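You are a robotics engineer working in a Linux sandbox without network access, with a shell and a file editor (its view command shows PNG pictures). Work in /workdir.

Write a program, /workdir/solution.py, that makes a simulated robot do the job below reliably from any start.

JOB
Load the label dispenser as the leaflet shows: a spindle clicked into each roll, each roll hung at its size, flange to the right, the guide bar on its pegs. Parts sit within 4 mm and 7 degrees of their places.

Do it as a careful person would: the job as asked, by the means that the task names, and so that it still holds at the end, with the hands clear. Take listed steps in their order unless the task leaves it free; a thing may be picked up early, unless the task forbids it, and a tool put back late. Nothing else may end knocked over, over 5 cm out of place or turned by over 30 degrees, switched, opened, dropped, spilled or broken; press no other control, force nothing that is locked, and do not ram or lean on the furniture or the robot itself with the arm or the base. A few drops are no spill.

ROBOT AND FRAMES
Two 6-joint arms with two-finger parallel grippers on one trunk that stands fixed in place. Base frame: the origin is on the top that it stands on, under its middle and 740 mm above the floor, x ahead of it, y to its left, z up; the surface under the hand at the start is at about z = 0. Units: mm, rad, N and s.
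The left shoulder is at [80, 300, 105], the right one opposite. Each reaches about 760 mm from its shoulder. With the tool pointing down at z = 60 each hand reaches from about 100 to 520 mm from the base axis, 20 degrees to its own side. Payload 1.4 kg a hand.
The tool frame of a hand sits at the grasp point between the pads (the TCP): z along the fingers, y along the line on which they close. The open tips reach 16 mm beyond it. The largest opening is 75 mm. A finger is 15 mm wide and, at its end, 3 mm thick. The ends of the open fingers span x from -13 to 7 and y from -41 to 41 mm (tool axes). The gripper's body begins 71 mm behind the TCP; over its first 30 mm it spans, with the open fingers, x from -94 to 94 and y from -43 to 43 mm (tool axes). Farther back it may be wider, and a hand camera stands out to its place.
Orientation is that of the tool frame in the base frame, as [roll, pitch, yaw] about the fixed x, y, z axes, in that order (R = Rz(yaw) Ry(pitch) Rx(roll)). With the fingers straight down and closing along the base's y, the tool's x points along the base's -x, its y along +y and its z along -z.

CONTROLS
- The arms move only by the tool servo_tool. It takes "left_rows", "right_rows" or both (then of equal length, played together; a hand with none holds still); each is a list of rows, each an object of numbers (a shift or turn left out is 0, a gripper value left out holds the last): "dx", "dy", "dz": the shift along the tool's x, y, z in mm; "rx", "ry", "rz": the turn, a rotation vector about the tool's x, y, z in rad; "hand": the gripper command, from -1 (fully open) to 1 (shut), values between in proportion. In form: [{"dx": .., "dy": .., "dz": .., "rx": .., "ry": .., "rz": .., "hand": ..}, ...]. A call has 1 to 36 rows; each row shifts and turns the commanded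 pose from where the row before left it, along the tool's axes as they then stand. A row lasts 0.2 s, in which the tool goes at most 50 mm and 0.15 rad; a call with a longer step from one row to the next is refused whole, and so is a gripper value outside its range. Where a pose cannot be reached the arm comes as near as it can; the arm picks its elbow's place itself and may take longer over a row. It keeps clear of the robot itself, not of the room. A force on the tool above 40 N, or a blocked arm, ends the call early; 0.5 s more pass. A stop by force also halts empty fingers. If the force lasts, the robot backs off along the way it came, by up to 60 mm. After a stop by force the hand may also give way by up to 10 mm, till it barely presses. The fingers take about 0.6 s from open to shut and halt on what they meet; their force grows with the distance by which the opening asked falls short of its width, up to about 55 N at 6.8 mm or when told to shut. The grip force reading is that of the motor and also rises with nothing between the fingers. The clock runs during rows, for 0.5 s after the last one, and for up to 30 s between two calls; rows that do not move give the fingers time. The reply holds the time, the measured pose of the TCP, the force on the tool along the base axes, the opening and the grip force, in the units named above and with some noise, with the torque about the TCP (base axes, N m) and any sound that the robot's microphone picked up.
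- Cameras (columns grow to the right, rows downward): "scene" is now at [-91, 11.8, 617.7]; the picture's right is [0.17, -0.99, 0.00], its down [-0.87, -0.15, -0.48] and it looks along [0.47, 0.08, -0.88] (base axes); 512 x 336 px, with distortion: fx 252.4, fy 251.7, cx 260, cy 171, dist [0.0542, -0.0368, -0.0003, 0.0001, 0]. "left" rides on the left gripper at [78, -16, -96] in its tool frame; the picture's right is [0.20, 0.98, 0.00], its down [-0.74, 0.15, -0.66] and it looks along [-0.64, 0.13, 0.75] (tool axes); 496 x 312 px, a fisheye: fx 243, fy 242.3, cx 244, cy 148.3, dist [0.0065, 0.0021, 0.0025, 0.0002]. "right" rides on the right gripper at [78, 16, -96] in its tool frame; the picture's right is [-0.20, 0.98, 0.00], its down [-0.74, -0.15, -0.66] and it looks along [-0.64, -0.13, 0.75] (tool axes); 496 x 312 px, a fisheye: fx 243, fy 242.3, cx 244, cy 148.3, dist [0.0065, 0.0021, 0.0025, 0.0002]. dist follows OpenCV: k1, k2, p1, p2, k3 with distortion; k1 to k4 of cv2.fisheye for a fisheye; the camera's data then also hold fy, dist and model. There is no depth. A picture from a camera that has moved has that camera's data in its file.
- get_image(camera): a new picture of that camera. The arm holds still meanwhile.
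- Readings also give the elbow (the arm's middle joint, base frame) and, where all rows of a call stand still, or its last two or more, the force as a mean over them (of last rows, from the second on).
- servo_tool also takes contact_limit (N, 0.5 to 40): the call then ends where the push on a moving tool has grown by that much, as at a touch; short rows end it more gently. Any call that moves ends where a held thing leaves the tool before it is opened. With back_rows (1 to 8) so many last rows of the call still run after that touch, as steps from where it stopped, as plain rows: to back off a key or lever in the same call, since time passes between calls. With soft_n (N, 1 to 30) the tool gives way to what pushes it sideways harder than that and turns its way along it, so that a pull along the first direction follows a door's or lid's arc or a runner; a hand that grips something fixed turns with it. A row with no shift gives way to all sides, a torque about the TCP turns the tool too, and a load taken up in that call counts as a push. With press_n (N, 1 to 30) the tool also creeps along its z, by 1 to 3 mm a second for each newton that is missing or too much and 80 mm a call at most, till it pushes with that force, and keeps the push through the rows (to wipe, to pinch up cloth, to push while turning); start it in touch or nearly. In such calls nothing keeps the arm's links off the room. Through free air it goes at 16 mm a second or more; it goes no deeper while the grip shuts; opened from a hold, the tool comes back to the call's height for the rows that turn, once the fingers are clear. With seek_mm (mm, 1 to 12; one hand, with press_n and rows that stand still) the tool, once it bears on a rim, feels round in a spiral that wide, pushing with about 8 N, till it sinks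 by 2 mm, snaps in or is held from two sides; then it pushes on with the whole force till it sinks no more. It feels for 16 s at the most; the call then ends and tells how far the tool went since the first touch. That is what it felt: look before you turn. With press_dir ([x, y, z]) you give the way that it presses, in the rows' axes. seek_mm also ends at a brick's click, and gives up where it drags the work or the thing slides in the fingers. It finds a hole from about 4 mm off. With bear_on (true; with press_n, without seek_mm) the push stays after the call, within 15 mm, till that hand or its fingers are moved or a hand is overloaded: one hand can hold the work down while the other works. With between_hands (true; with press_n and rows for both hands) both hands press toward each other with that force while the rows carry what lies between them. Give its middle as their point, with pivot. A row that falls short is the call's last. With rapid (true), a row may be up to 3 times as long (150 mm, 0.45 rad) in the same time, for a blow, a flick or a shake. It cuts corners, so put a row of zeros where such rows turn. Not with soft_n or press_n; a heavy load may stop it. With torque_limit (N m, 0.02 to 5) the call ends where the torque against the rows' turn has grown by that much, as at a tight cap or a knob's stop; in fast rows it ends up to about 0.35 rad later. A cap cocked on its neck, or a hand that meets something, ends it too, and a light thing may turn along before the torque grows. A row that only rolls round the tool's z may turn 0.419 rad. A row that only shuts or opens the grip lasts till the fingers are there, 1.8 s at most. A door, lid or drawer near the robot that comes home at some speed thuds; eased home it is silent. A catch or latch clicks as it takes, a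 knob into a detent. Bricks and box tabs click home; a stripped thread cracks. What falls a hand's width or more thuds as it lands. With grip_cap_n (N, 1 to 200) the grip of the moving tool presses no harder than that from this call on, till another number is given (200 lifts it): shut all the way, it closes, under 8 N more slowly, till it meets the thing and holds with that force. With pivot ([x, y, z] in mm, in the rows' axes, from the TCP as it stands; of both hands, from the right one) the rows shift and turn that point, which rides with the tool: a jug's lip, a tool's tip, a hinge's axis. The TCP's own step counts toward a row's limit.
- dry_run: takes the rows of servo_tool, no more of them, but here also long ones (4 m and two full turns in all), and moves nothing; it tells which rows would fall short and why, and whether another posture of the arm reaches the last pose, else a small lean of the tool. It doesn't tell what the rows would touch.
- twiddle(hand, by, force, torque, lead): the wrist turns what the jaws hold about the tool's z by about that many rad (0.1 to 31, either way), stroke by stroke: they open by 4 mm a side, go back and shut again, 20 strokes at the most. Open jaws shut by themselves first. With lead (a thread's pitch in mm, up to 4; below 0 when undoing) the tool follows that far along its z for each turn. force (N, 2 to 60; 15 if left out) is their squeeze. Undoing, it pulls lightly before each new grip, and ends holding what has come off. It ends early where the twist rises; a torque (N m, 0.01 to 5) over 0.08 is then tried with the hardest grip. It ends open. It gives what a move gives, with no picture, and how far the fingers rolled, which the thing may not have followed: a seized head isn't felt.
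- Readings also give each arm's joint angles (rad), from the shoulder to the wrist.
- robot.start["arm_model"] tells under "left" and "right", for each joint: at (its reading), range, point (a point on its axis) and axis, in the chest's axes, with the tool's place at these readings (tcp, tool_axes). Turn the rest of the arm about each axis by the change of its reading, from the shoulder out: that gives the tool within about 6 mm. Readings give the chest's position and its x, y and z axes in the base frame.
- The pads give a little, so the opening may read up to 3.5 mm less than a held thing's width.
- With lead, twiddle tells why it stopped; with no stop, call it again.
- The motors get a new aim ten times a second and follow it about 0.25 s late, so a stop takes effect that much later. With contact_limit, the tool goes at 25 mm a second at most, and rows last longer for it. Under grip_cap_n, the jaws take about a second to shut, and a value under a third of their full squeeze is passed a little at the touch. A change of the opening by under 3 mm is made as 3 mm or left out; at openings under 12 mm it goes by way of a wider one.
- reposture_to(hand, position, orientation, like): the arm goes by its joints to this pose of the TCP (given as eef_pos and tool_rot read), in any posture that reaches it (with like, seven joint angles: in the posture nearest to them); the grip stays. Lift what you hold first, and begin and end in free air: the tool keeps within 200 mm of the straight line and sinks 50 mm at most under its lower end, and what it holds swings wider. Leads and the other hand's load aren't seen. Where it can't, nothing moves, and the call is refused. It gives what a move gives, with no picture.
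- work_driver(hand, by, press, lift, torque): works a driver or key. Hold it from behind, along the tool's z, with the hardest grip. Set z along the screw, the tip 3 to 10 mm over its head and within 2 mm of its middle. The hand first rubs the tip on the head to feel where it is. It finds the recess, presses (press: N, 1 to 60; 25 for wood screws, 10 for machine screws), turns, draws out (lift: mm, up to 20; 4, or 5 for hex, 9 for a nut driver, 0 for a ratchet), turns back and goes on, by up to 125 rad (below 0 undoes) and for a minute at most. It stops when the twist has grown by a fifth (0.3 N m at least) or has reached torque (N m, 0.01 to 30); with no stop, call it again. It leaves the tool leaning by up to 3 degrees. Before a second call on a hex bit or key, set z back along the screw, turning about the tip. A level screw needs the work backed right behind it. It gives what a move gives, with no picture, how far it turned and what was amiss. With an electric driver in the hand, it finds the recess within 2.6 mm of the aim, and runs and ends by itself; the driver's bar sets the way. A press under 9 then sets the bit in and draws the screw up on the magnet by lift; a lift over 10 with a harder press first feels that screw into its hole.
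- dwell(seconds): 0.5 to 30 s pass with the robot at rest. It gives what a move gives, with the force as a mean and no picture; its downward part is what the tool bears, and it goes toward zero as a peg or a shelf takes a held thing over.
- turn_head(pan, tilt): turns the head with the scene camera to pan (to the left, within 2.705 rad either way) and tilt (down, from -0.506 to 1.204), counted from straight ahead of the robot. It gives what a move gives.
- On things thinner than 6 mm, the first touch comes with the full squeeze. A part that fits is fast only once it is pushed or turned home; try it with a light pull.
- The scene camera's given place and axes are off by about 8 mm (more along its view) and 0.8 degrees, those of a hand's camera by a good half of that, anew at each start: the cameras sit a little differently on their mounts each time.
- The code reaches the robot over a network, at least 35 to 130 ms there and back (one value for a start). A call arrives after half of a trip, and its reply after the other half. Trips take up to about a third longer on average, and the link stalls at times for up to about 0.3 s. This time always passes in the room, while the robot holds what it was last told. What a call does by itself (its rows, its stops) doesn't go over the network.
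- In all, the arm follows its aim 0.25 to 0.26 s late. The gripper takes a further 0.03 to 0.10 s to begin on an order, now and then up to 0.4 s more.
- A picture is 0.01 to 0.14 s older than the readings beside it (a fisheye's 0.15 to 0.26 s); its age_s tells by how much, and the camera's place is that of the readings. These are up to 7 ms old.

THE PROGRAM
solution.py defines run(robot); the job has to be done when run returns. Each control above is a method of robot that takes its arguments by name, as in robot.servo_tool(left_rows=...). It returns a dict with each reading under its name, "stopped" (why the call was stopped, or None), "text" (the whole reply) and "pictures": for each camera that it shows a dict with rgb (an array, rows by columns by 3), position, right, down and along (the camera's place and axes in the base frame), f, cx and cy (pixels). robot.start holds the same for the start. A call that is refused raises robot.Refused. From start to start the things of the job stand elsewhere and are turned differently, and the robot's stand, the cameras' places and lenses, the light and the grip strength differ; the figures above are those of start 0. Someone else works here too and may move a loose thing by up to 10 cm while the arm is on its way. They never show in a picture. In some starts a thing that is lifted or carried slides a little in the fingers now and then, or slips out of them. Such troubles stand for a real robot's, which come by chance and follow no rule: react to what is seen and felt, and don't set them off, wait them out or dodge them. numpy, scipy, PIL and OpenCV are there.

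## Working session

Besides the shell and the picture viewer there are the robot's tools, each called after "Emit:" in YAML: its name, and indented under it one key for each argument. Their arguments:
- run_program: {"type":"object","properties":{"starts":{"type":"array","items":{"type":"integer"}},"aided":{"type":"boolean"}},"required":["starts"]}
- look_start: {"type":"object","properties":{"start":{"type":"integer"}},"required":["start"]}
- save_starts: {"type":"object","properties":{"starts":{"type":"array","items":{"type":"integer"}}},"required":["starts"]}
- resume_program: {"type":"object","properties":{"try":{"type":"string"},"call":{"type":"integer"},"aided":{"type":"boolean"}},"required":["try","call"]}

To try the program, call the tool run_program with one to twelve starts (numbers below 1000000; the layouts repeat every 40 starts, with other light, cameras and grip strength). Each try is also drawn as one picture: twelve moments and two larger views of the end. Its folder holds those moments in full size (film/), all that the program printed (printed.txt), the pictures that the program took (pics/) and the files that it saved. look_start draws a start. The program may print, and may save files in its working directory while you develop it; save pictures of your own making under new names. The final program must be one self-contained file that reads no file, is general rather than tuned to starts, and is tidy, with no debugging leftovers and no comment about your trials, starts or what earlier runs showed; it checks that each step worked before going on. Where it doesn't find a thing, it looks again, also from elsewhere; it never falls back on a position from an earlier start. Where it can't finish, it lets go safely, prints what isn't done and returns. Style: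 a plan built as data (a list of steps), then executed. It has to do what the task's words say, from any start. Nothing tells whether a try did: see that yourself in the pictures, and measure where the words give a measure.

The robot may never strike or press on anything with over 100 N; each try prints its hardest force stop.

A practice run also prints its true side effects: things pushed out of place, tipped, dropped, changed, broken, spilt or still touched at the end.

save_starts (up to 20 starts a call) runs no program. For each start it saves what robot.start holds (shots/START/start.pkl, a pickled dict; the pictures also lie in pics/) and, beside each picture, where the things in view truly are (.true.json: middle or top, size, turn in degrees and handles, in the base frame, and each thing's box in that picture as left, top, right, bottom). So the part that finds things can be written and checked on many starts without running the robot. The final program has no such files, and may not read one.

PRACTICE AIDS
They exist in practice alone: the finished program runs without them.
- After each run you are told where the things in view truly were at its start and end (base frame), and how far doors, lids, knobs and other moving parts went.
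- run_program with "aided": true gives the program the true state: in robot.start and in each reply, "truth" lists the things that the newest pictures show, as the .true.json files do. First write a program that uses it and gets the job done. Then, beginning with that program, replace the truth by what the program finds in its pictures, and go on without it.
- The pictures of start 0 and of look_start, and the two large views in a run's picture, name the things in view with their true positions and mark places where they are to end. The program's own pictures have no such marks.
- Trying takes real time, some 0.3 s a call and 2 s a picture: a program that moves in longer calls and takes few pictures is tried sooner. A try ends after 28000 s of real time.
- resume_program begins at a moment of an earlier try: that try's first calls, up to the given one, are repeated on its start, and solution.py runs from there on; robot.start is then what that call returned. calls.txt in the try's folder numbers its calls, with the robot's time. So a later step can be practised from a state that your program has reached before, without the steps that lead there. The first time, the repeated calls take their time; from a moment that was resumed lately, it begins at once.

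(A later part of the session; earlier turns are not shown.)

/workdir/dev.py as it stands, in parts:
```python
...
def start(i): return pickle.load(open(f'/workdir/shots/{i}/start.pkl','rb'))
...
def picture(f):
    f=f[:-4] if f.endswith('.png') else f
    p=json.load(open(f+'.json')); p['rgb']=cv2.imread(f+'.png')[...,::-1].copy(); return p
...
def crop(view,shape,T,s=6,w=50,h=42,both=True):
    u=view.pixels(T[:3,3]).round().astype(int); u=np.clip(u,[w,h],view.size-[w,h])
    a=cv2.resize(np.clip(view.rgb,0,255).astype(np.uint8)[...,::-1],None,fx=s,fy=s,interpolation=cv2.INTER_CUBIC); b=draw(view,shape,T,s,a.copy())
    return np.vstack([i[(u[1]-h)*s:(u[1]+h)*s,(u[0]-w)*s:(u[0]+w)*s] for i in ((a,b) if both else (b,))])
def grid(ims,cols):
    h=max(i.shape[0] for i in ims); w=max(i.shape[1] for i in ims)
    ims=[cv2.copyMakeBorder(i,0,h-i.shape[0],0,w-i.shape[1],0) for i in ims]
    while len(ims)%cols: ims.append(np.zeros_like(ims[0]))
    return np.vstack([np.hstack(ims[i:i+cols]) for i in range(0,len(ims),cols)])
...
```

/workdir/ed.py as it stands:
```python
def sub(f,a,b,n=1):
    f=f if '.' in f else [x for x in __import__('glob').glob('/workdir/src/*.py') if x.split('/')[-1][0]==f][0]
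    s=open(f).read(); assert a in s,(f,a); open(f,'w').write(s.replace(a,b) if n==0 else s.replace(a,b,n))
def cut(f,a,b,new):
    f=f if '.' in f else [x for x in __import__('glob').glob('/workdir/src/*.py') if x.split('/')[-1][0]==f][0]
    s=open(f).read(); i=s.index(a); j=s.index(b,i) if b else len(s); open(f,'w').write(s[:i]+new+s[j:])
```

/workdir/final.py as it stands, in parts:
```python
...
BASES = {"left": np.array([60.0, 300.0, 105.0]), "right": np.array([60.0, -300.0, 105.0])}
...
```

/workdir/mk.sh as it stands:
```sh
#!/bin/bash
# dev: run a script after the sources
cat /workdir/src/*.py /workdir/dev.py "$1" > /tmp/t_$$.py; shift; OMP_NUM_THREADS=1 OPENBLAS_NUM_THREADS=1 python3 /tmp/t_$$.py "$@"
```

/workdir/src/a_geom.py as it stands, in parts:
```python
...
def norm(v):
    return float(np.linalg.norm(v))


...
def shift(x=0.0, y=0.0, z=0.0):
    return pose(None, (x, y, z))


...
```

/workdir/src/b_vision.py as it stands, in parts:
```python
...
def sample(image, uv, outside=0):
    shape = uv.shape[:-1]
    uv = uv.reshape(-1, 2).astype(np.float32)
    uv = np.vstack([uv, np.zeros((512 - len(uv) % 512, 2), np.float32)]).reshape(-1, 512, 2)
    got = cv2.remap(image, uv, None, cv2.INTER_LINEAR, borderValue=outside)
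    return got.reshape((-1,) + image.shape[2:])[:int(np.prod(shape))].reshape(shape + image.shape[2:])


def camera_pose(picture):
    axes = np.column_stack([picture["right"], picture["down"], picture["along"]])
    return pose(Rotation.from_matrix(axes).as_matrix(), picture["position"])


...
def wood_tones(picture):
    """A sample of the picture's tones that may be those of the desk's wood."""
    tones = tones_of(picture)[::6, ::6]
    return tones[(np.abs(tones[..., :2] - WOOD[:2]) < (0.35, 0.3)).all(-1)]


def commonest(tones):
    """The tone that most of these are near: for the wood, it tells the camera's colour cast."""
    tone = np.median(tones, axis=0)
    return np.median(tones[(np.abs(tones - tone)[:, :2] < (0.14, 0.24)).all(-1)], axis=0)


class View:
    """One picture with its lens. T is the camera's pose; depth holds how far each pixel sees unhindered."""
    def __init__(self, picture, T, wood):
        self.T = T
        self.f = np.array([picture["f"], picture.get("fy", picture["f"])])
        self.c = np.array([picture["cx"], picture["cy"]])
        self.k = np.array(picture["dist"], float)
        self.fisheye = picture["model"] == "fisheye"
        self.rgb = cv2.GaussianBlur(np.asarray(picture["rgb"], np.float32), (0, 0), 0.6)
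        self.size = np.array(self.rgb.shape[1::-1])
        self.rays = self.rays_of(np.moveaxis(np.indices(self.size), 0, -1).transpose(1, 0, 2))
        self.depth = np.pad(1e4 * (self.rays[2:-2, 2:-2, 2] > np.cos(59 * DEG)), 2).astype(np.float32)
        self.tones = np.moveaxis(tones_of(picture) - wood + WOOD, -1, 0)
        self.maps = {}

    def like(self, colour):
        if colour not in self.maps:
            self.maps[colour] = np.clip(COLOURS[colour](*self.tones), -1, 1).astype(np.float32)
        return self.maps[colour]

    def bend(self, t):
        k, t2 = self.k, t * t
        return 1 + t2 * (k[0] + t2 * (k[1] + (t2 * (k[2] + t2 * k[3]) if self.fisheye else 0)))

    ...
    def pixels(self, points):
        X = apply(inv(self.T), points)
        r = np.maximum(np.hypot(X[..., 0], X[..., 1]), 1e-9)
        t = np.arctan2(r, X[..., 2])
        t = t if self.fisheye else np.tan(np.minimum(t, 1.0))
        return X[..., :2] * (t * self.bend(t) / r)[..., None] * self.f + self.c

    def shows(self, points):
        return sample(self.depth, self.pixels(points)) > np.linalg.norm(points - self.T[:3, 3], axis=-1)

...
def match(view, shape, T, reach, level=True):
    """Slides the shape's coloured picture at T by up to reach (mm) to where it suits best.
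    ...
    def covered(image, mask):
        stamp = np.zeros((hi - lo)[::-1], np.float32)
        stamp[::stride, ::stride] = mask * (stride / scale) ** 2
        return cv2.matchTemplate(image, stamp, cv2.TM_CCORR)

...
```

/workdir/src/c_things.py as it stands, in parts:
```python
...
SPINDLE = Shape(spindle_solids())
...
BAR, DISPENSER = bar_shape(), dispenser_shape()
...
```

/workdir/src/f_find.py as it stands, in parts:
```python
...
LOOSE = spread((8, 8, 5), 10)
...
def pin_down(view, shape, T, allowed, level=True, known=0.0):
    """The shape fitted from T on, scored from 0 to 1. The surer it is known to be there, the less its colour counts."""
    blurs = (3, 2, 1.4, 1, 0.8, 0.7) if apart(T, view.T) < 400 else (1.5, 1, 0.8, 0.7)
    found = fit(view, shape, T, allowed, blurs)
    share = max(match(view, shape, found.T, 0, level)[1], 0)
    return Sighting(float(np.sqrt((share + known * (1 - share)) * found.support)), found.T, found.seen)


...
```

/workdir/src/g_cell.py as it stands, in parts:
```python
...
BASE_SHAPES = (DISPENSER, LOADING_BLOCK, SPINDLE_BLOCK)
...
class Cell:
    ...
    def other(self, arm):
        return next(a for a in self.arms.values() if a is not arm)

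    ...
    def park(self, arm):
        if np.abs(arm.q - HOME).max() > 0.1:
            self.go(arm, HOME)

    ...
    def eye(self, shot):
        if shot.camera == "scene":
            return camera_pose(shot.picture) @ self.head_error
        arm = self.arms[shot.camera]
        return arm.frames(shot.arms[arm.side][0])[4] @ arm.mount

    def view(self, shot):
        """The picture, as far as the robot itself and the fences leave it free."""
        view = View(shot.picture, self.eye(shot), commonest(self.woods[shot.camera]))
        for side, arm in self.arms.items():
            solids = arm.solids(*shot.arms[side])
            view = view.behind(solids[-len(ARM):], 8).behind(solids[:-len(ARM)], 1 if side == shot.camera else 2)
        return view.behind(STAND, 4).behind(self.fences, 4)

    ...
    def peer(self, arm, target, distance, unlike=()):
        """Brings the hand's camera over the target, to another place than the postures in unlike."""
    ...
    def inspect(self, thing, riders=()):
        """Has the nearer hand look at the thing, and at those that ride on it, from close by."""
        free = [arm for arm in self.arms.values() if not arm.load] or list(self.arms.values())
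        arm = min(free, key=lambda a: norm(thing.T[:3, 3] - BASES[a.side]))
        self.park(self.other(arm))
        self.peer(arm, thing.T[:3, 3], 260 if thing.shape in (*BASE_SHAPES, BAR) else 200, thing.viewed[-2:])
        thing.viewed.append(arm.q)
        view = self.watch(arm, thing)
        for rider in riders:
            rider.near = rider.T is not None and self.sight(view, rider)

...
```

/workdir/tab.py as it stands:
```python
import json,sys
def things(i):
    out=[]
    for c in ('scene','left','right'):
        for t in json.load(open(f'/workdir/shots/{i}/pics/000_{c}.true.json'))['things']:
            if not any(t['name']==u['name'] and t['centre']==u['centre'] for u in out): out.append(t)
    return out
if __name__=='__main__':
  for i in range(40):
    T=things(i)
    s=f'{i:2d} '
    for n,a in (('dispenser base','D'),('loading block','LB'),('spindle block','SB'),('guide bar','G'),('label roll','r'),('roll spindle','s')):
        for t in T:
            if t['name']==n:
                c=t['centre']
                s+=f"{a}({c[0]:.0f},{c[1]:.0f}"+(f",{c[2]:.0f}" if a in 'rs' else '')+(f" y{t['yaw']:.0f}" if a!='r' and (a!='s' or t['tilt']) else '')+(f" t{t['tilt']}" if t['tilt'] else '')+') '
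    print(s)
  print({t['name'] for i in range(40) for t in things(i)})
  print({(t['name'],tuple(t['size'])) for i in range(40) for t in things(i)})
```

View /workdir/runs/040_start54/film.png

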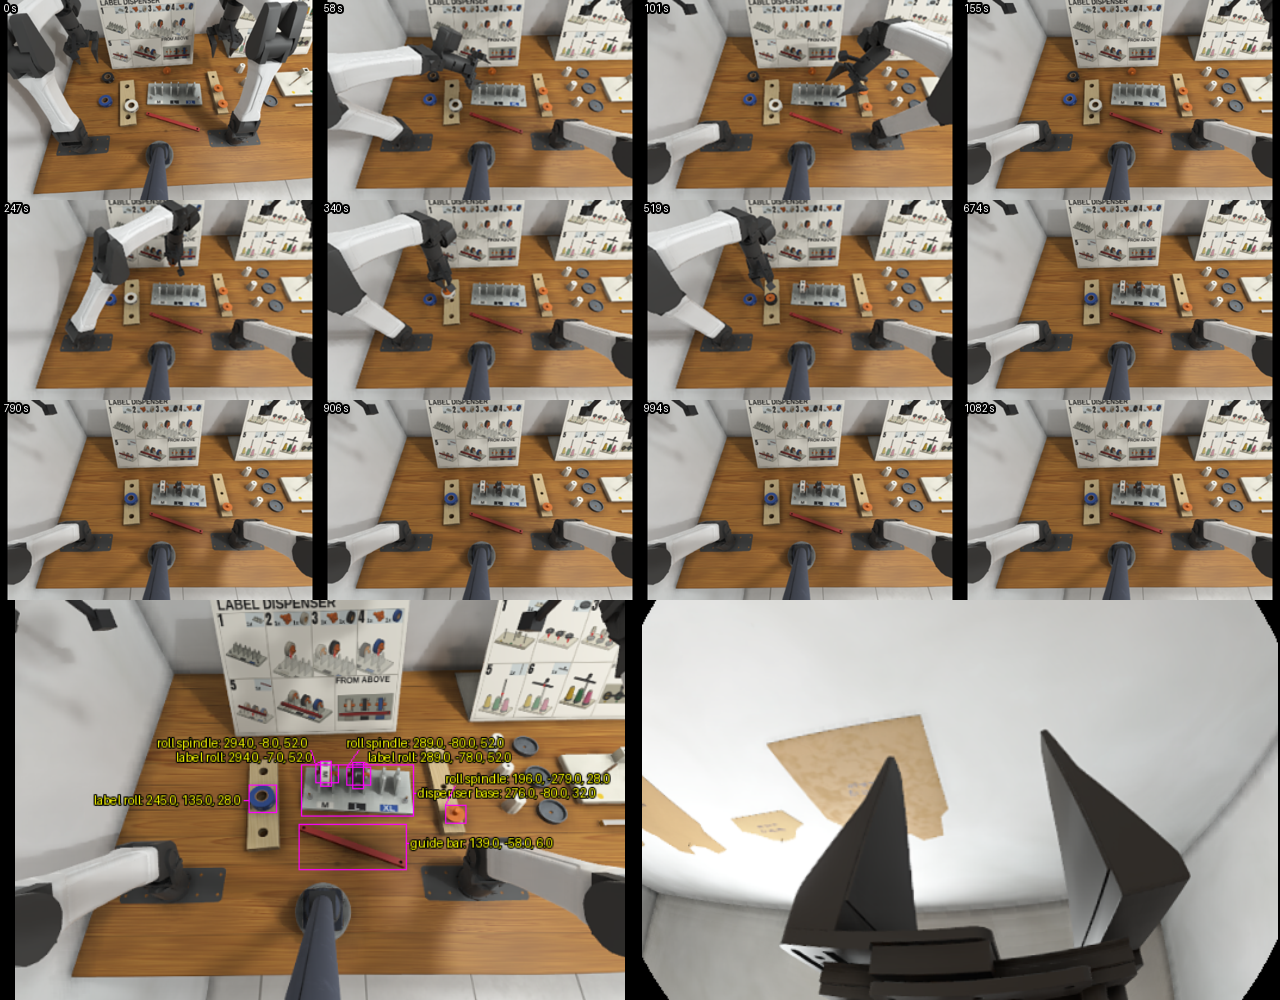

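```bash
cd /workdir; ls runs/040_start54/pics | grep png | tail -52 | head -14 | tr '\n' ' '; cat > x.py <<'EOF'
d='/workdir/runs/040_start54/pics/'
fs=sorted(glob.glob(d+'*.png'))[-47:-35]
ims=[]
for f in fs:
    im=cv2.imread(f); cv2.putText(im,f.split('/')[-1],(5,15),0,0.5,(0,255,0),1); ims.append(im)
cv2.imwrite('v/a.png',grid(ims,3))
EOF
./mk.sh x.py
```

```text
405_right.png 420_right.png 423_right.png 428_left.png 437_left.png 441_left.png 448_left.png 451_left.png 455_right.png 461_scene.png 464_left.png 468_right.png 474_scene.png 477_left.png 
```

View /workdir/v/a.png

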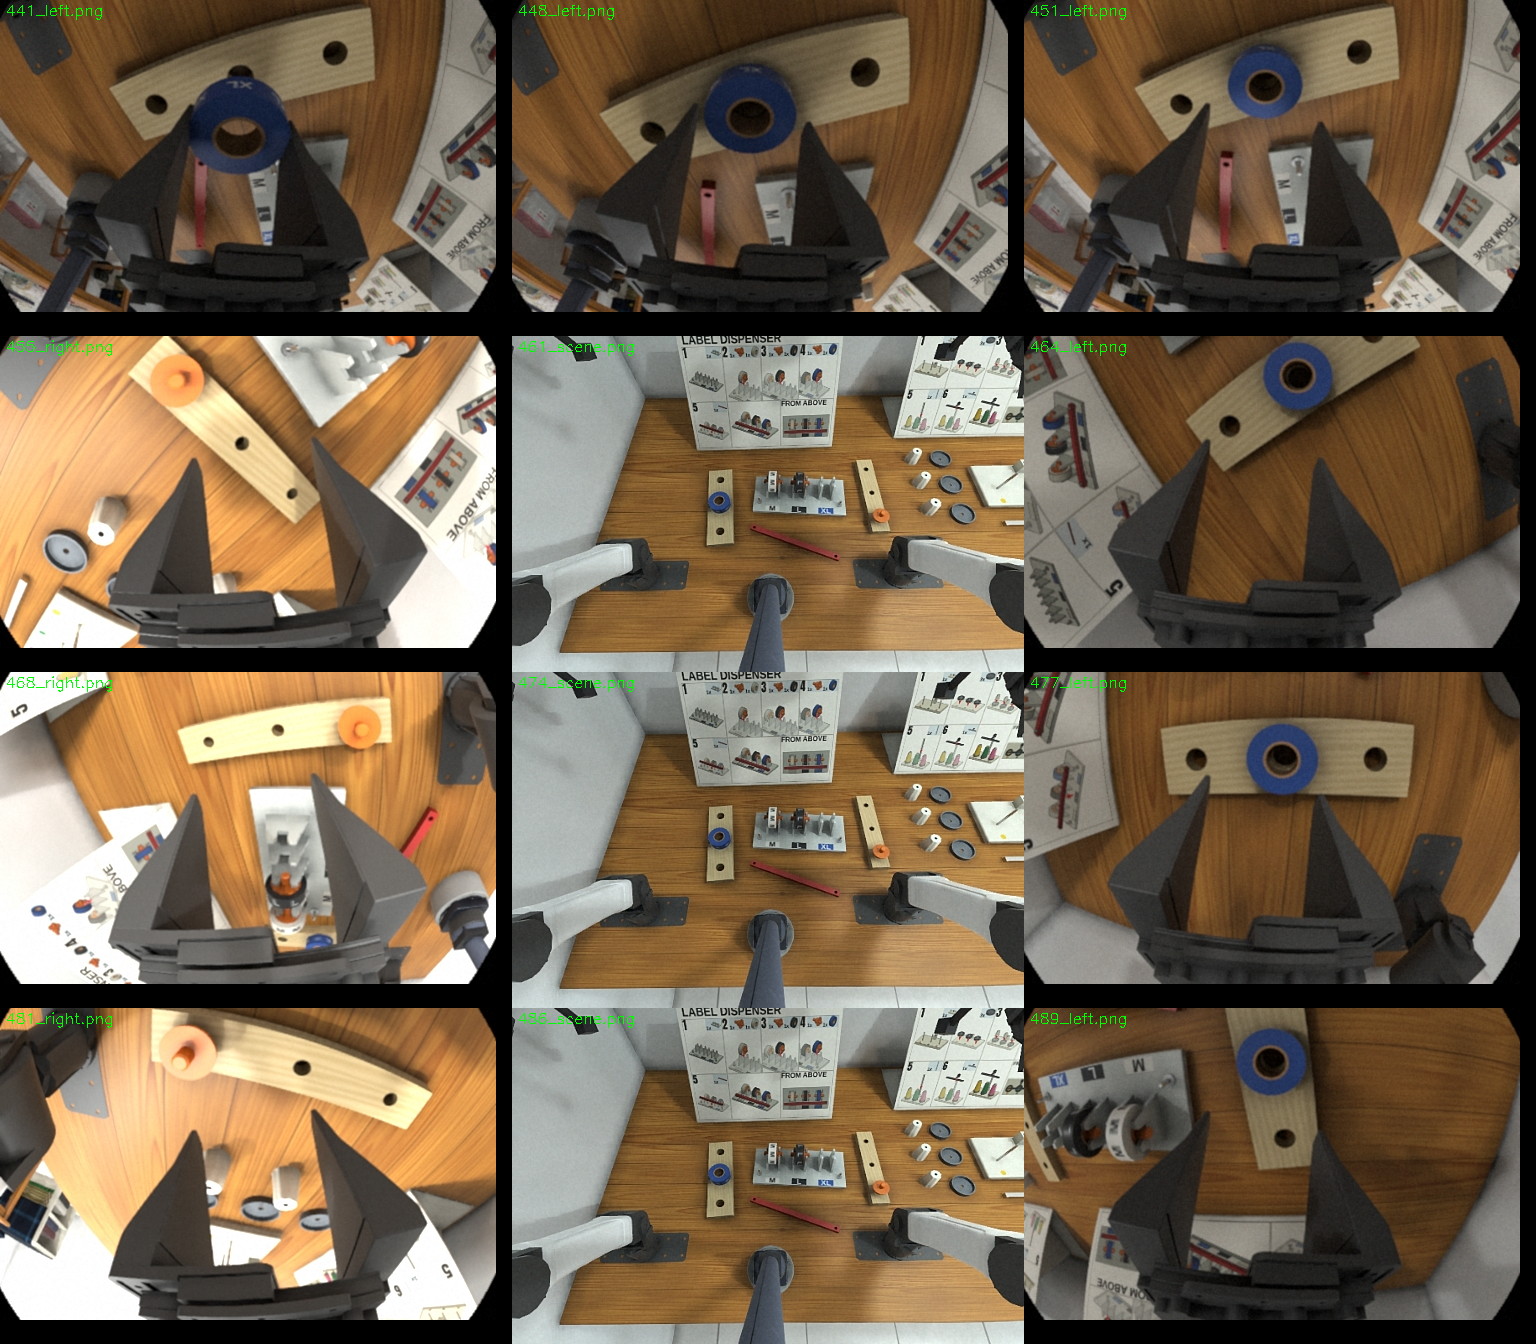

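```bash
cd /workdir; cat > x.py <<'EOF'
d='/workdir/runs/040_start54/pics/'
woods=np.vstack([wood_tones(picture(f)) for f in sorted(glob.glob(d+'*right.png'))[:-15]])
w=commonest(woods); print(w)
ims=[]
for n,pts in (('455',[(165,45),(190,50),(177,45),(100,100),(230,150),(215,80),(280,130)]),('468',[(345,55),(372,60),(358,55),(300,100),(120,60),(250,65)]),('481',[(200,45),(170,30),(183,48),(250,120),(150,130),(260,50)])):
    p=picture(d+n+'_right.png'); v=View(p,np.eye(4),w)
    for u,vv in pts: print(n,(u,vv),p['rgb'][vv,u],v.tones[:,vv,u],v.like('orange')[vv,u])
    ims+= [p['rgb'][...,::-1],cv2.cvtColor(((v.like('orange')+1)*127).astype(np.uint8),cv2.COLOR_GRAY2BGR),cv2.cvtColor((p['rgb'][...,0]>248).astype(np.uint8)*255,cv2.COLOR_GRAY2BGR)]
cv2.imwrite('v/a.png',grid(ims,3))
EOF
./mk.sh x.py
```

```text
[0.37 0.59 4.9 ]
455 (165, 45) [255 170 101] [0.41 0.51 0.28] -0.85262287
455 (190, 50) [252 151  84] [0.51 0.55 0.17] 0.49415743
455 (177, 45) [255 191 102] [0.3 0.6 0.4] -1.0
455 (100, 100) [253 193 133] [0.28 0.37 0.41] -1.0
455 (230, 150) [175 116  61] [ 0.41  0.59 -0.07] -1.0
455 (215, 80) [255 231 170] [0.12 0.3  0.58] -1.0
455 (280, 130) [247 219 164] [0.14 0.29 0.53] -1.0
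468 (345, 55) [255 173  80] [0.4  0.73 0.3 ] -1.0
468 (372, 60) [253 165  73] [0.43 0.76 0.26] -1.0
468 (358, 55) [255 175  81] [0.4  0.74 0.3 ] -1.0
468 (300, 100) [202 135  68] [0.41 0.64 0.06] -1.0
468 (120, 60) [208 138  69] [0.41 0.66 0.08] -1.0
468 (250, 65) [254 252 200] [0.03 0.23 0.67] -1.0
481 (200, 45) [252 187 137] [0.32 0.3  0.38] -1.0
481 (170, 30) [252 210 151] [0.2  0.33 0.49] -1.0
481 (183, 48) [213 115  55] [ 0.61  0.66 -0.08] 1.0
481 (250, 120) [235 162  96] [0.38 0.5  0.25] -1.0
481 (150, 130) [255 210 144] [0.22 0.37 0.48] -1.0
481 (260, 50) [244 217 164] [0.14 0.28 0.52] -1.0
```

View /workdir/v/a.png

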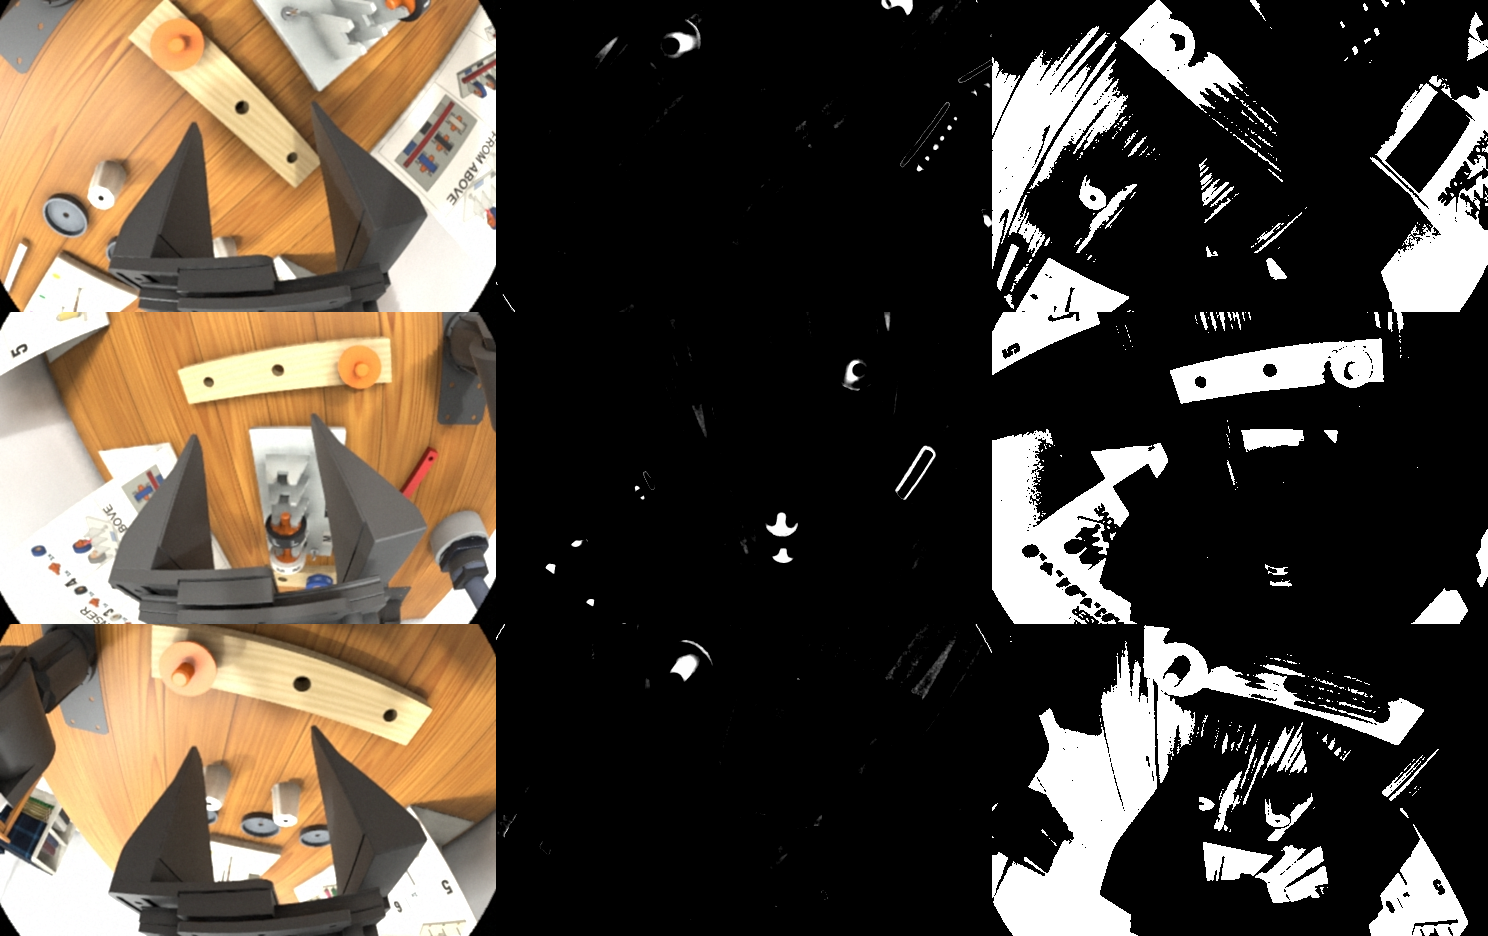

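```bash
cd /workdir; grep -n "\.like(" src/*.py; ls shots | sort -n | tr '\n' ' '; cat hs.py | head -50
```

```text
src/b_vision.py:145:    score = sum(covered(view.like(c)[wide] * free, inside & (colours == c)) for c in set(colours[inside]))
src/b_vision.py:146:    score = score - covered(np.maximum(view.like(shape.colour)[wide], 0) * (view.depth[wide] > 5e3),
src/f_find.py:14:    wood = ndimage.binary_opening((sample(view.like("desk"), view.pixels(GROUND)) > 0) & view.shows(GROUND))
src/f_find.py:32:    like = np.maximum(sample(view.like(colour), view.pixels(level)), 0) * view.shows(level) * (level[..., 0] < 600)
0 1 2 3 4 5 6 7 8 9 10 11 12 13 14 15 16 17 18 19 20 21 22 23 24 25 26 27 28 29 30 31 32 33 34 35 36 37 38 39 # fresh head search on the first survey picture of saved runs, against the true start places
from tab import things as alltruth
for d in sorted(sum((glob.glob(f'runs/{r}_start*') for r in sys.argv[1:]),[])):
    run=d.split('/')[1]; i=int(run.split('start')[1])%40
    L=[l for l in open(d+'/trace.txt') if 'sight white' in l]
    if not L: continue
    c,v=shot(run,int(L[0].split()[2][1:-1])); t0=time.time()
    c.things=[c['dispenser']]+[Thing(*e) for e in INVENTORY[1:]]
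    tr=trace; trace=lambda *a:None; c.search(v,c.things[1:]); trace=tr
    TRUTH[:]=alltruth(i); out=[]
    for t in c.things[1:]:
        if t.T is None: out.append(t.name+' NONE'); continue
        e=err(t,t.T)
        if e:
            x=np.array(e.split('[')[1].split(']')[0].split(),float); tilt=float(e.split('t')[-1])
            if norm(x)>9 or abs(tilt-angle_between(t.T[:3,2],EZ)/DEG)>12: out.append(f"{t.name} {e} vs {angle_between(t.T[:3,2],EZ)/DEG:.0f}")
    print(run,round(time.time()-t0),out,[shape_name(t.shape) for t in c.things[4:7] if t.shape not in ROLLS.values()],flush=True)
```

```bash
cd /workdir; cat > x.py <<'EOF'
from ed import *
sub('b','''    def bend(self, t):''','''    def may_be(self, colour):
        """As like, but with some credit where glare has clipped the red by which orange differs from wood."""
        if colour != "orange":
            return self.like(colour)
        return np.maximum(self.like(colour), self.glare)

    def bend(self, t):''')
sub('b','''        self.maps = {}
''','''        self.glare = np.where((self.rgb[..., 0] > 246) & (self.tones[1] > 0.2), 0.45, -1).astype(np.float32)
        self.maps = {}
''')
sub('b','''        if colour != "orange":
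            return self.like(colour)
        return np.maximum(self.like(colour), self.glare)
''','''        return np.maximum(self.like(colour), self.glare) if colour == "orange" else self.like(colour)
''')
sub('b','covered(view.like(c)[wide] * free','covered(view.may_be(c)[wide] * free')
sub('f','like = np.maximum(sample(view.like(colour), view.pixels(level)), 0) * view.shows(level) * (level[..., 0] < 600)','like = sample(view.may_be(colour), view.pixels(level)).clip(0) * view.shows(level) * (level[..., 0] < 600)')
cut('g','''        """Has the nearer hand look at the thing''','''        thing.viewed.append''','''        """Has the nearer hand, or after troubles also the other, look at the thing and its riders from close by."""
        free = [arm for arm in self.arms.values() if not arm.load] or list(self.arms.values())
        free.sort(key=lambda a: norm(thing.T[:3, 3] - BASES[a.side]))
        arm = free[-1] if thing.failures % 3 == 2 and norm(thing.T[:3, 3] - BASES[free[-1].side]) < 640 else free[0]
        self.park(self.other(arm))
        self.peer(arm, thing.T[:3, 3], 260 if thing.shape in (*BASE_SHAPES, BAR) else 200, thing.viewed[-2:])
''')
EOF
python3 x.py; cat > x.py <<'EOF'
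d='/workdir/runs/040_start54/pics/'
woods=np.vstack([wood_tones(picture(f)) for f in sorted(glob.glob(d+'*right.png'))[:-15]])
w=commonest(woods)
ims=[]
for f in sorted(glob.glob(d+'*right.png'))[-15:]:
    p=picture(f); v=View(p,camera_pose(p),w)
    T=shift(196,-279,28); 
    a,sh,T=match(v,SPINDLE,T,25)
    best=max((pin_down(v,SPINDLE,shift(dx,dy,0)@T,LOOSE) for dx in (-4,0,4) for dy in (-4,0,4)),key=lambda s:s.score)
    s0=pin_down(v,SPINDLE,T,LOOSE)
    print(f[-13:],round(sh,2),round(s0.score,2),round(best.score,2),best.T[:3,3],s0.T[:3,3])
    ims.append(crop(v,SPINDLE,s0.T,3,both=False))
cv2.imwrite('v/a.png',grid(ims,5))
EOF
./mk.sh x.py
```

```text
455_right.png 0.5 0.57 0.58 [ 198.96 -272.92   31.58] [ 198.6  -272.92   31.64]
468_right.png 0.5 0.61 0.61 [ 191.23 -270.2    27.91] [ 191.24 -270.24   28.  ]
481_right.png 0.51 0.59 0.59 [ 204.69 -273.01   27.24] [ 204.62 -273.13   26.98]
493_right.png 0.5 0.58 0.59 [ 199.45 -273.18   31.87] [ 199.47 -273.24   31.73]
506_right.png 0.49 0.6 0.6 [ 191.12 -269.86   27.93] [ 191.12 -269.81   27.79]
519_right.png 0.51 0.6 0.6 [ 205.06 -273.42   27.25] [ 205.05 -273.47   27.23]
531_right.png 0.5 0.58 0.58 [ 198.24 -272.97   31.56] [ 198.24 -272.97   31.56]
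544_right.png 0.5 0.61 0.61 [ 191.4  -270.14   27.57] [ 191.43 -270.21   27.78]
557_right.png 0.51 0.59 0.59 [ 204.63 -273.6    26.77] [ 204.68 -273.54   26.92]
569_right.png 0.52 0.61 0.61 [ 198.42 -273.09   31.64] [ 198.2  -273.19   31.56]
582_right.png 0.5 0.61 0.61 [ 190.99 -269.93   27.53] [ 191.02 -270.     27.72]
595_right.png 0.5 0.59 0.59 [ 205.01 -273.76   26.82] [ 205.01 -273.78   26.78]
607_right.png 0.49 0.56 0.56 [ 199.22 -273.17   31.47] [ 199.27 -273.3    31.45]
620_right.png 0.5 0.61 0.61 [ 191.11 -270.04   27.83] [ 191.15 -270.13   28.09]
633_right.png 0.5 0.58 0.58 [ 204.74 -273.36   26.81] [ 204.68 -273.42   26.69]
```

View /workdir/v/a.png

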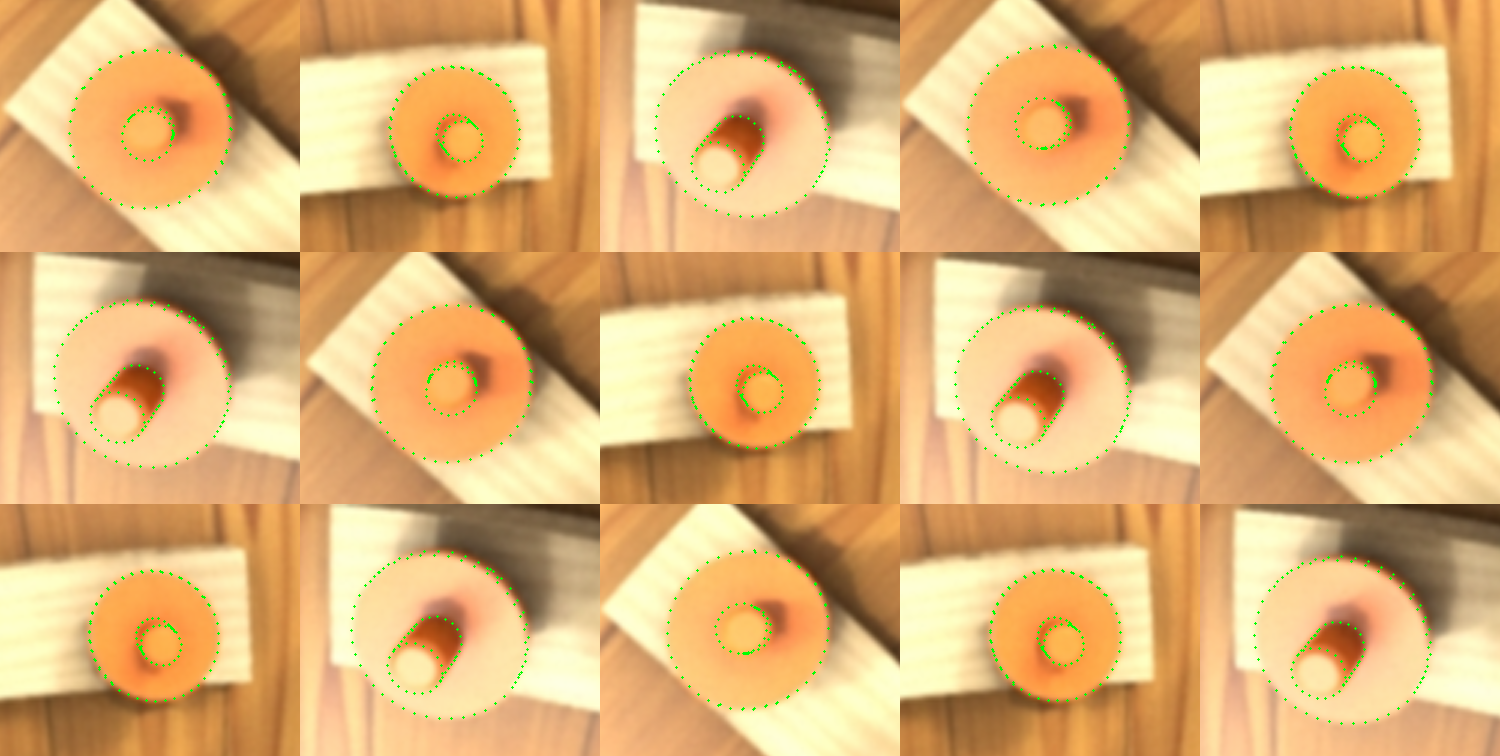

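Emit:
save_starts:
  starts: [200,201,202,203,204,205,206,207,208,209,210,211,212,213,214,215,216,217,218,219]

```text
shots/200: start.pkl, pics/000_scene.true.json, pics/000_right.true.json, pics/000_left.true.json
shots/201: start.pkl, pics/000_scene.true.json, pics/000_right.true.json, pics/000_left.true.json
shots/202: start.pkl, pics/000_scene.true.json, pics/000_right.true.json, pics/000_left.true.json
shots/203: start.pkl, pics/000_scene.true.json, pics/000_right.true.json, pics/000_left.true.json
shots/204: start.pkl, pics/000_scene.true.json, pics/000_right.true.json, pics/000_left.true.json
shots/205: start.pkl, pics/000_scene.true.json, pics/000_right.true.json, pics/000_left.true.json
shots/206: start.pkl, pics/000_scene.true.json, pics/000_right.true.json, pics/000_left.true.json
shots/207: start.pkl, pics/000_scene.true.json, pics/000_right.true.json, pics/000_left.true.json
shots/208: start.pkl, pics/000_scene.true.json, pics/000_right.true.json, pics/000_left.true.json
shots/209: start.pkl, pics/000_scene.true.json, pics/000_right.true.json, pics/000_left.true.json
shots/210: start.pkl, pics/000_scene.true.json, pics/000_right.true.json, pics/000_left.true.json
shots/211: start.pkl, pics/000_scene.true.json, pics/000_right.true.json, pics/000_left.true.json
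shots/212: start.pkl, pics/000_scene.true.json, pics/000_right.true.json, pics/000_left.true.json
shots/213: start.pkl, pics/000_scene.true.json, pics/000_right.true.json, pics/000_left.true.json
shots/214: start.pkl, pics/000_scene.true.json, pics/000_right.true.json, pics/000_left.true.json
shots/215: start.pkl, pics/000_scene.true.json, pics/000_right.true.json, pics/000_left.true.json
shots/216: start.pkl, pics/000_scene.true.json, pics/000_right.true.json, pics/000_left.true.json
shots/217: start.pkl, pics/000_scene.true.json, pics/000_right.true.json, pics/000_left.true.json
shots/218: start.pkl, pics/000_scene.true.json, pics/000_right.true.json, pics/000_left.true.json
shots/219: start.pkl, pics/000_scene.true.json, pics/000_right.true.json, pics/000_left.true.json
```

Emit:
save_starts:
  starts: [220,221,222,223,224,225,226,227,228,229,230,231,232,233,234,235,236,237,238,239]

```text
shots/220: start.pkl, pics/000_scene.true.json, pics/000_right.true.json, pics/000_left.true.json
shots/221: start.pkl, pics/000_scene.true.json, pics/000_right.true.json, pics/000_left.true.json
shots/222: start.pkl, pics/000_scene.true.json, pics/000_right.true.json, pics/000_left.true.json
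shots/223: start.pkl, pics/000_scene.true.json, pics/000_right.true.json, pics/000_left.true.json
shots/224: start.pkl, pics/000_scene.true.json, pics/000_right.true.json, pics/000_left.true.json
shots/225: start.pkl, pics/000_scene.true.json, pics/000_right.true.json, pics/000_left.true.json
shots/226: start.pkl, pics/000_scene.true.json, pics/000_right.true.json, pics/000_left.true.json
shots/227: start.pkl, pics/000_scene.true.json, pics/000_right.true.json, pics/000_left.true.json
shots/228: start.pkl, pics/000_scene.true.json, pics/000_right.true.json, pics/000_left.true.json
shots/229: start.pkl, pics/000_scene.true.json, pics/000_right.true.json, pics/000_left.true.json
shots/230: start.pkl, pics/000_scene.true.json, pics/000_right.true.json, pics/000_left.true.json
shots/231: start.pkl, pics/000_scene.true.json, pics/000_right.true.json, pics/000_left.true.json
shots/232: start.pkl, pics/000_scene.true.json, pics/000_right.true.json, pics/000_left.true.json
shots/233: start.pkl, pics/000_scene.true.json, pics/000_right.true.json, pics/000_left.true.json
shots/234: start.pkl, pics/000_scene.true.json, pics/000_right.true.json, pics/000_left.true.json
shots/235: start.pkl, pics/000_scene.true.json, pics/000_right.true.json, pics/000_left.true.json
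shots/236: start.pkl, pics/000_scene.true.json, pics/000_right.true.json, pics/000_left.true.json
shots/237: start.pkl, pics/000_scene.true.json, pics/000_right.true.json, pics/000_left.true.json
shots/238: start.pkl, pics/000_scene.true.json, pics/000_right.true.json, pics/000_left.true.json
shots/239: start.pkl, pics/000_scene.true.json, pics/000_right.true.json, pics/000_left.true.json
```

Emit:
save_starts:
  starts: [240,241,242,243,244,245,246,247,248,249,250,251,252,253,254,255,256,257,258,259]

```text
shots/240: start.pkl, pics/000_scene.true.json, pics/000_right.true.json, pics/000_left.true.json
shots/241: start.pkl, pics/000_scene.true.json, pics/000_right.true.json, pics/000_left.true.json
shots/242: start.pkl, pics/000_scene.true.json, pics/000_right.true.json, pics/000_left.true.json
shots/243: start.pkl, pics/000_scene.true.json, pics/000_right.true.json, pics/000_left.true.json
shots/244: start.pkl, pics/000_scene.true.json, pics/000_right.true.json, pics/000_left.true.json
shots/245: start.pkl, pics/000_scene.true.json, pics/000_right.true.json, pics/000_left.true.json
shots/246: start.pkl, pics/000_scene.true.json, pics/000_right.true.json, pics/000_left.true.json
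shots/247: start.pkl, pics/000_scene.true.json, pics/000_right.true.json, pics/000_left.true.json
shots/248: start.pkl, pics/000_scene.true.json, pics/000_right.true.json, pics/000_left.true.json
shots/249: start.pkl, pics/000_scene.true.json, pics/000_right.true.json, pics/000_left.true.json
shots/250: start.pkl, pics/000_scene.true.json, pics/000_right.true.json, pics/000_left.true.json
shots/251: start.pkl, pics/000_scene.true.json, pics/000_right.true.json, pics/000_left.true.json
shots/252: start.pkl, pics/000_scene.true.json, pics/000_right.true.json, pics/000_left.true.json
shots/253: start.pkl, pics/000_scene.true.json, pics/000_right.true.json, pics/000_left.true.json
shots/254: start.pkl, pics/000_scene.true.json, pics/000_right.true.json, pics/000_left.true.json
shots/255: start.pkl, pics/000_scene.true.json, pics/000_right.true.json, pics/000_left.true.json
shots/256: start.pkl, pics/000_scene.true.json, pics/000_right.true.json, pics/000_left.true.json
shots/257: start.pkl, pics/000_scene.true.json, pics/000_right.true.json, pics/000_left.true.json
shots/258: start.pkl, pics/000_scene.true.json, pics/000_right.true.json, pics/000_left.true.json
shots/259: start.pkl, pics/000_scene.true.json, pics/000_right.true.json, pics/000_left.true.json
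```

Emit:
save_starts:
  starts: [260,261,262,263,264,265,266,267,268,269,270,271,272,273,274,275,276,277,278,54]

```text
shots/260: start.pkl, pics/000_scene.true.json, pics/000_right.true.json, pics/000_left.true.json
shots/261: start.pkl, pics/000_scene.true.json, pics/000_right.true.json, pics/000_left.true.json
shots/262: start.pkl, pics/000_scene.true.json, pics/000_right.true.json, pics/000_left.true.json
shots/263: start.pkl, pics/000_scene.true.json, pics/000_right.true.json, pics/000_left.true.json
shots/264: start.pkl, pics/000_scene.true.json, pics/000_right.true.json, pics/000_left.true.json
shots/265: start.pkl, pics/000_scene.true.json, pics/000_right.true.json, pics/000_left.true.json
shots/266: start.pkl, pics/000_scene.true.json, pics/000_right.true.json, pics/000_left.true.json
shots/267: start.pkl, pics/000_scene.true.json, pics/000_right.true.json, pics/000_left.true.json
shots/268: start.pkl, pics/000_scene.true.json, pics/000_right.true.json, pics/000_left.true.json
shots/269: start.pkl, pics/000_scene.true.json, pics/000_right.true.json, pics/000_left.true.json
shots/270: start.pkl, pics/000_scene.true.json, pics/000_right.true.json, pics/000_left.true.json
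shots/271: start.pkl, pics/000_scene.true.json, pics/000_right.true.json, pics/000_left.true.json
shots/272: start.pkl, pics/000_scene.true.json, pics/000_right.true.json, pics/000_left.true.json
shots/273: start.pkl, pics/000_scene.true.json, pics/000_right.true.json, pics/000_left.true.json
shots/274: start.pkl, pics/000_scene.true.json, pics/000_right.true.json, pics/000_left.true.json
shots/275: start.pkl, pics/000_scene.true.json, pics/000_right.true.json, pics/000_left.true.json
shots/276: start.pkl, pics/000_scene.true.json, pics/000_right.true.json, pics/000_left.true.json
shots/277: start.pkl, pics/000_scene.true.json, pics/000_right.true.json, pics/000_left.true.json
shots/278: start.pkl, pics/000_scene.true.json, pics/000_right.true.json, pics/000_left.true.json
shots/54: start.pkl, pics/000_scene.true.json, pics/000_right.true.json, pics/000_left.true.json
```

```bash
cd /workdir; cat > light.py <<'EOF'
rows=[]
for i in sorted(map(int,os.listdir('shots'))):
    s=start(i)
    for cam,p in s['pictures'].items():
        w=wood_tones(p); t=commonest(w); rgb=np.asarray(p['rgb'],np.float32)
        g=rgb.mean(2); noise=np.median(np.abs(g-cv2.medianBlur(g,3)))
        gx=np.hypot(*np.gradient(cv2.GaussianBlur(g,(0,0),.7))); lap=np.abs(cv2.Laplacian(cv2.GaussianBlur(g,(0,0),.7),cv2.CV_32F))
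        m=gx>np.percentile(gx,97); sharp=lap[m].mean()/gx[m].mean()
        rows.append((i,cam,*t,len(w),(rgb[...,0]>248).mean(),np.abs(g-cv2.medianBlur(g,3)).mean(),sharp))
for grp in (['scene'],['left','right']):
    R=[r for r in rows if r[1] in grp]; print(grp)
    for k,name in enumerate('a b light n clip noise sharp'.split()):
        S=sorted(R,key=lambda r:r[2+k]); f=lambda r:f"{r[0]}{r[1][0]}:{r[2+k]:.2f}"
        print(' ',name,' '.join(map(f,S[:6])),'..',f(S[len(S)//2]),'..',' '.join(map(f,S[-7:])))
print([r for r in rows if r[0]==54])
EOF
./mk.sh light.py
```

```text
['scene']
  a 54s:0.31 277s:0.34 32s:0.34 226s:0.35 241s:0.35 30s:0.35 .. 235s:0.40 .. 231s:0.45 24s:0.45 37s:0.45 11s:0.45 7s:0.46 209s:0.47 38s:0.48
  b 32s:0.53 276s:0.55 272s:0.56 239s:0.56 228s:0.56 226s:0.57 .. 253s:0.62 .. 7s:0.69 274s:0.69 202s:0.70 16s:0.70 11s:0.71 17s:0.71 38s:0.72
  light 228s:4.17 237s:4.32 258s:4.34 226s:4.39 260s:4.39 203s:4.40 .. 265s:4.57 .. 2s:4.73 263s:4.73 201s:4.74 23s:4.75 20s:4.75 33s:4.81 240s:4.82
  n 251s:1271.00 249s:1381.00 254s:1391.00 1s:1405.00 253s:1423.00 241s:1475.00 .. 9s:1800.00 .. 203s:2112.00 222s:2139.00 267s:2141.00 273s:2153.00 219s:2202.00 236s:2217.00 266s:2262.00
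  clip 3s:0.00 8s:0.00 15s:0.00 16s:0.00 25s:0.00 27s:0.00 .. 230s:0.00 .. 212s:0.02 224s:0.03 201s:0.03 223s:0.03 20s:0.04 33s:0.05 240s:0.07
  noise 258s:1.01 247s:1.07 241s:1.10 264s:1.11 25s:1.19 275s:1.29 .. 222s:1.95 .. 250s:3.02 33s:3.03 34s:3.04 252s:3.26 223s:3.29 54s:3.34 20s:3.44
  sharp 241s:0.51 25s:0.52 207s:0.52 263s:0.52 206s:0.53 30s:0.53 .. 230s:0.63 .. 226s:0.74 12s:0.74 14s:0.74 252s:0.74 11s:0.75 238s:0.75 223s:0.75
['left', 'right']
  a 233r:0.22 212r:0.25 4r:0.32 218l:0.33 277l:0.34 275l:0.34 .. 255r:0.41 .. 205r:0.47 207r:0.47 242l:0.48 37l:0.49 270l:0.49 245l:0.57 15r:0.58
  b 228r:0.53 233r:0.54 212r:0.55 28r:0.55 276l:0.55 4r:0.55 .. 33l:0.65 .. 201l:0.73 17l:0.73 203l:0.73 7l:0.73 37l:0.74 27l:0.74 245l:0.76
  light 206l:3.97 258l:4.09 235l:4.12 203l:4.12 222l:4.17 7l:4.19 .. 238l:4.48 .. 204r:4.78 4r:4.79 214r:4.79 23r:4.79 28r:4.83 239r:4.84 54r:4.93
  n 241l:1292.00 1l:1321.00 5l:1375.00 218l:1419.00 275r:1429.00 235r:1430.00 .. 263l:1716.00 .. 264l:1999.00 273r:2018.00 265l:2030.00 14r:2036.00 37r:2045.00 217r:2059.00 240l:2081.00
  clip 0r:0.00 0l:0.00 1r:0.00 1l:0.00 2l:0.00 3r:0.00 .. 242r:0.00 .. 265r:0.10 204r:0.11 253r:0.12 54r:0.13 23r:0.14 206r:0.15 239r:0.25
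  noise 266l:0.49 4l:0.50 10l:0.51 213l:0.51 245l:0.52 21l:0.54 .. 268l:1.16 .. 22r:2.08 11r:2.12 253r:2.16 271r:2.17 238r:2.32 265r:2.43 255r:2.80
  sharp 247r:0.32 6r:0.33 21l:0.36 233r:0.36 24r:0.37 242r:0.37 .. 21r:0.51 .. 214l:0.74 236l:0.75 223l:0.75 254l:0.76 276l:0.76 16l:0.77 278l:0.79
[(54, 'scene', np.float32(0.30690336), np.float32(0.5698323), np.float32(4.6989913), 1867, np.float64(0.000866117931547619), np.float32(3.3375611), np.float32(0.7254256)), (54, 'right', np.float32(0.3676312), np.float32(0.5971234), np.float32(4.930976), 1907, np.float64(0.13082221877584782), np.float32(1.1597438), np.float32(0.5039462)), (54, 'left', np.float32(0.37308097), np.float32(0.6104592), np.float32(4.37385), 1451, np.float64(0.0), np.float32(1.1963055), np.float32(0.51945))]
```

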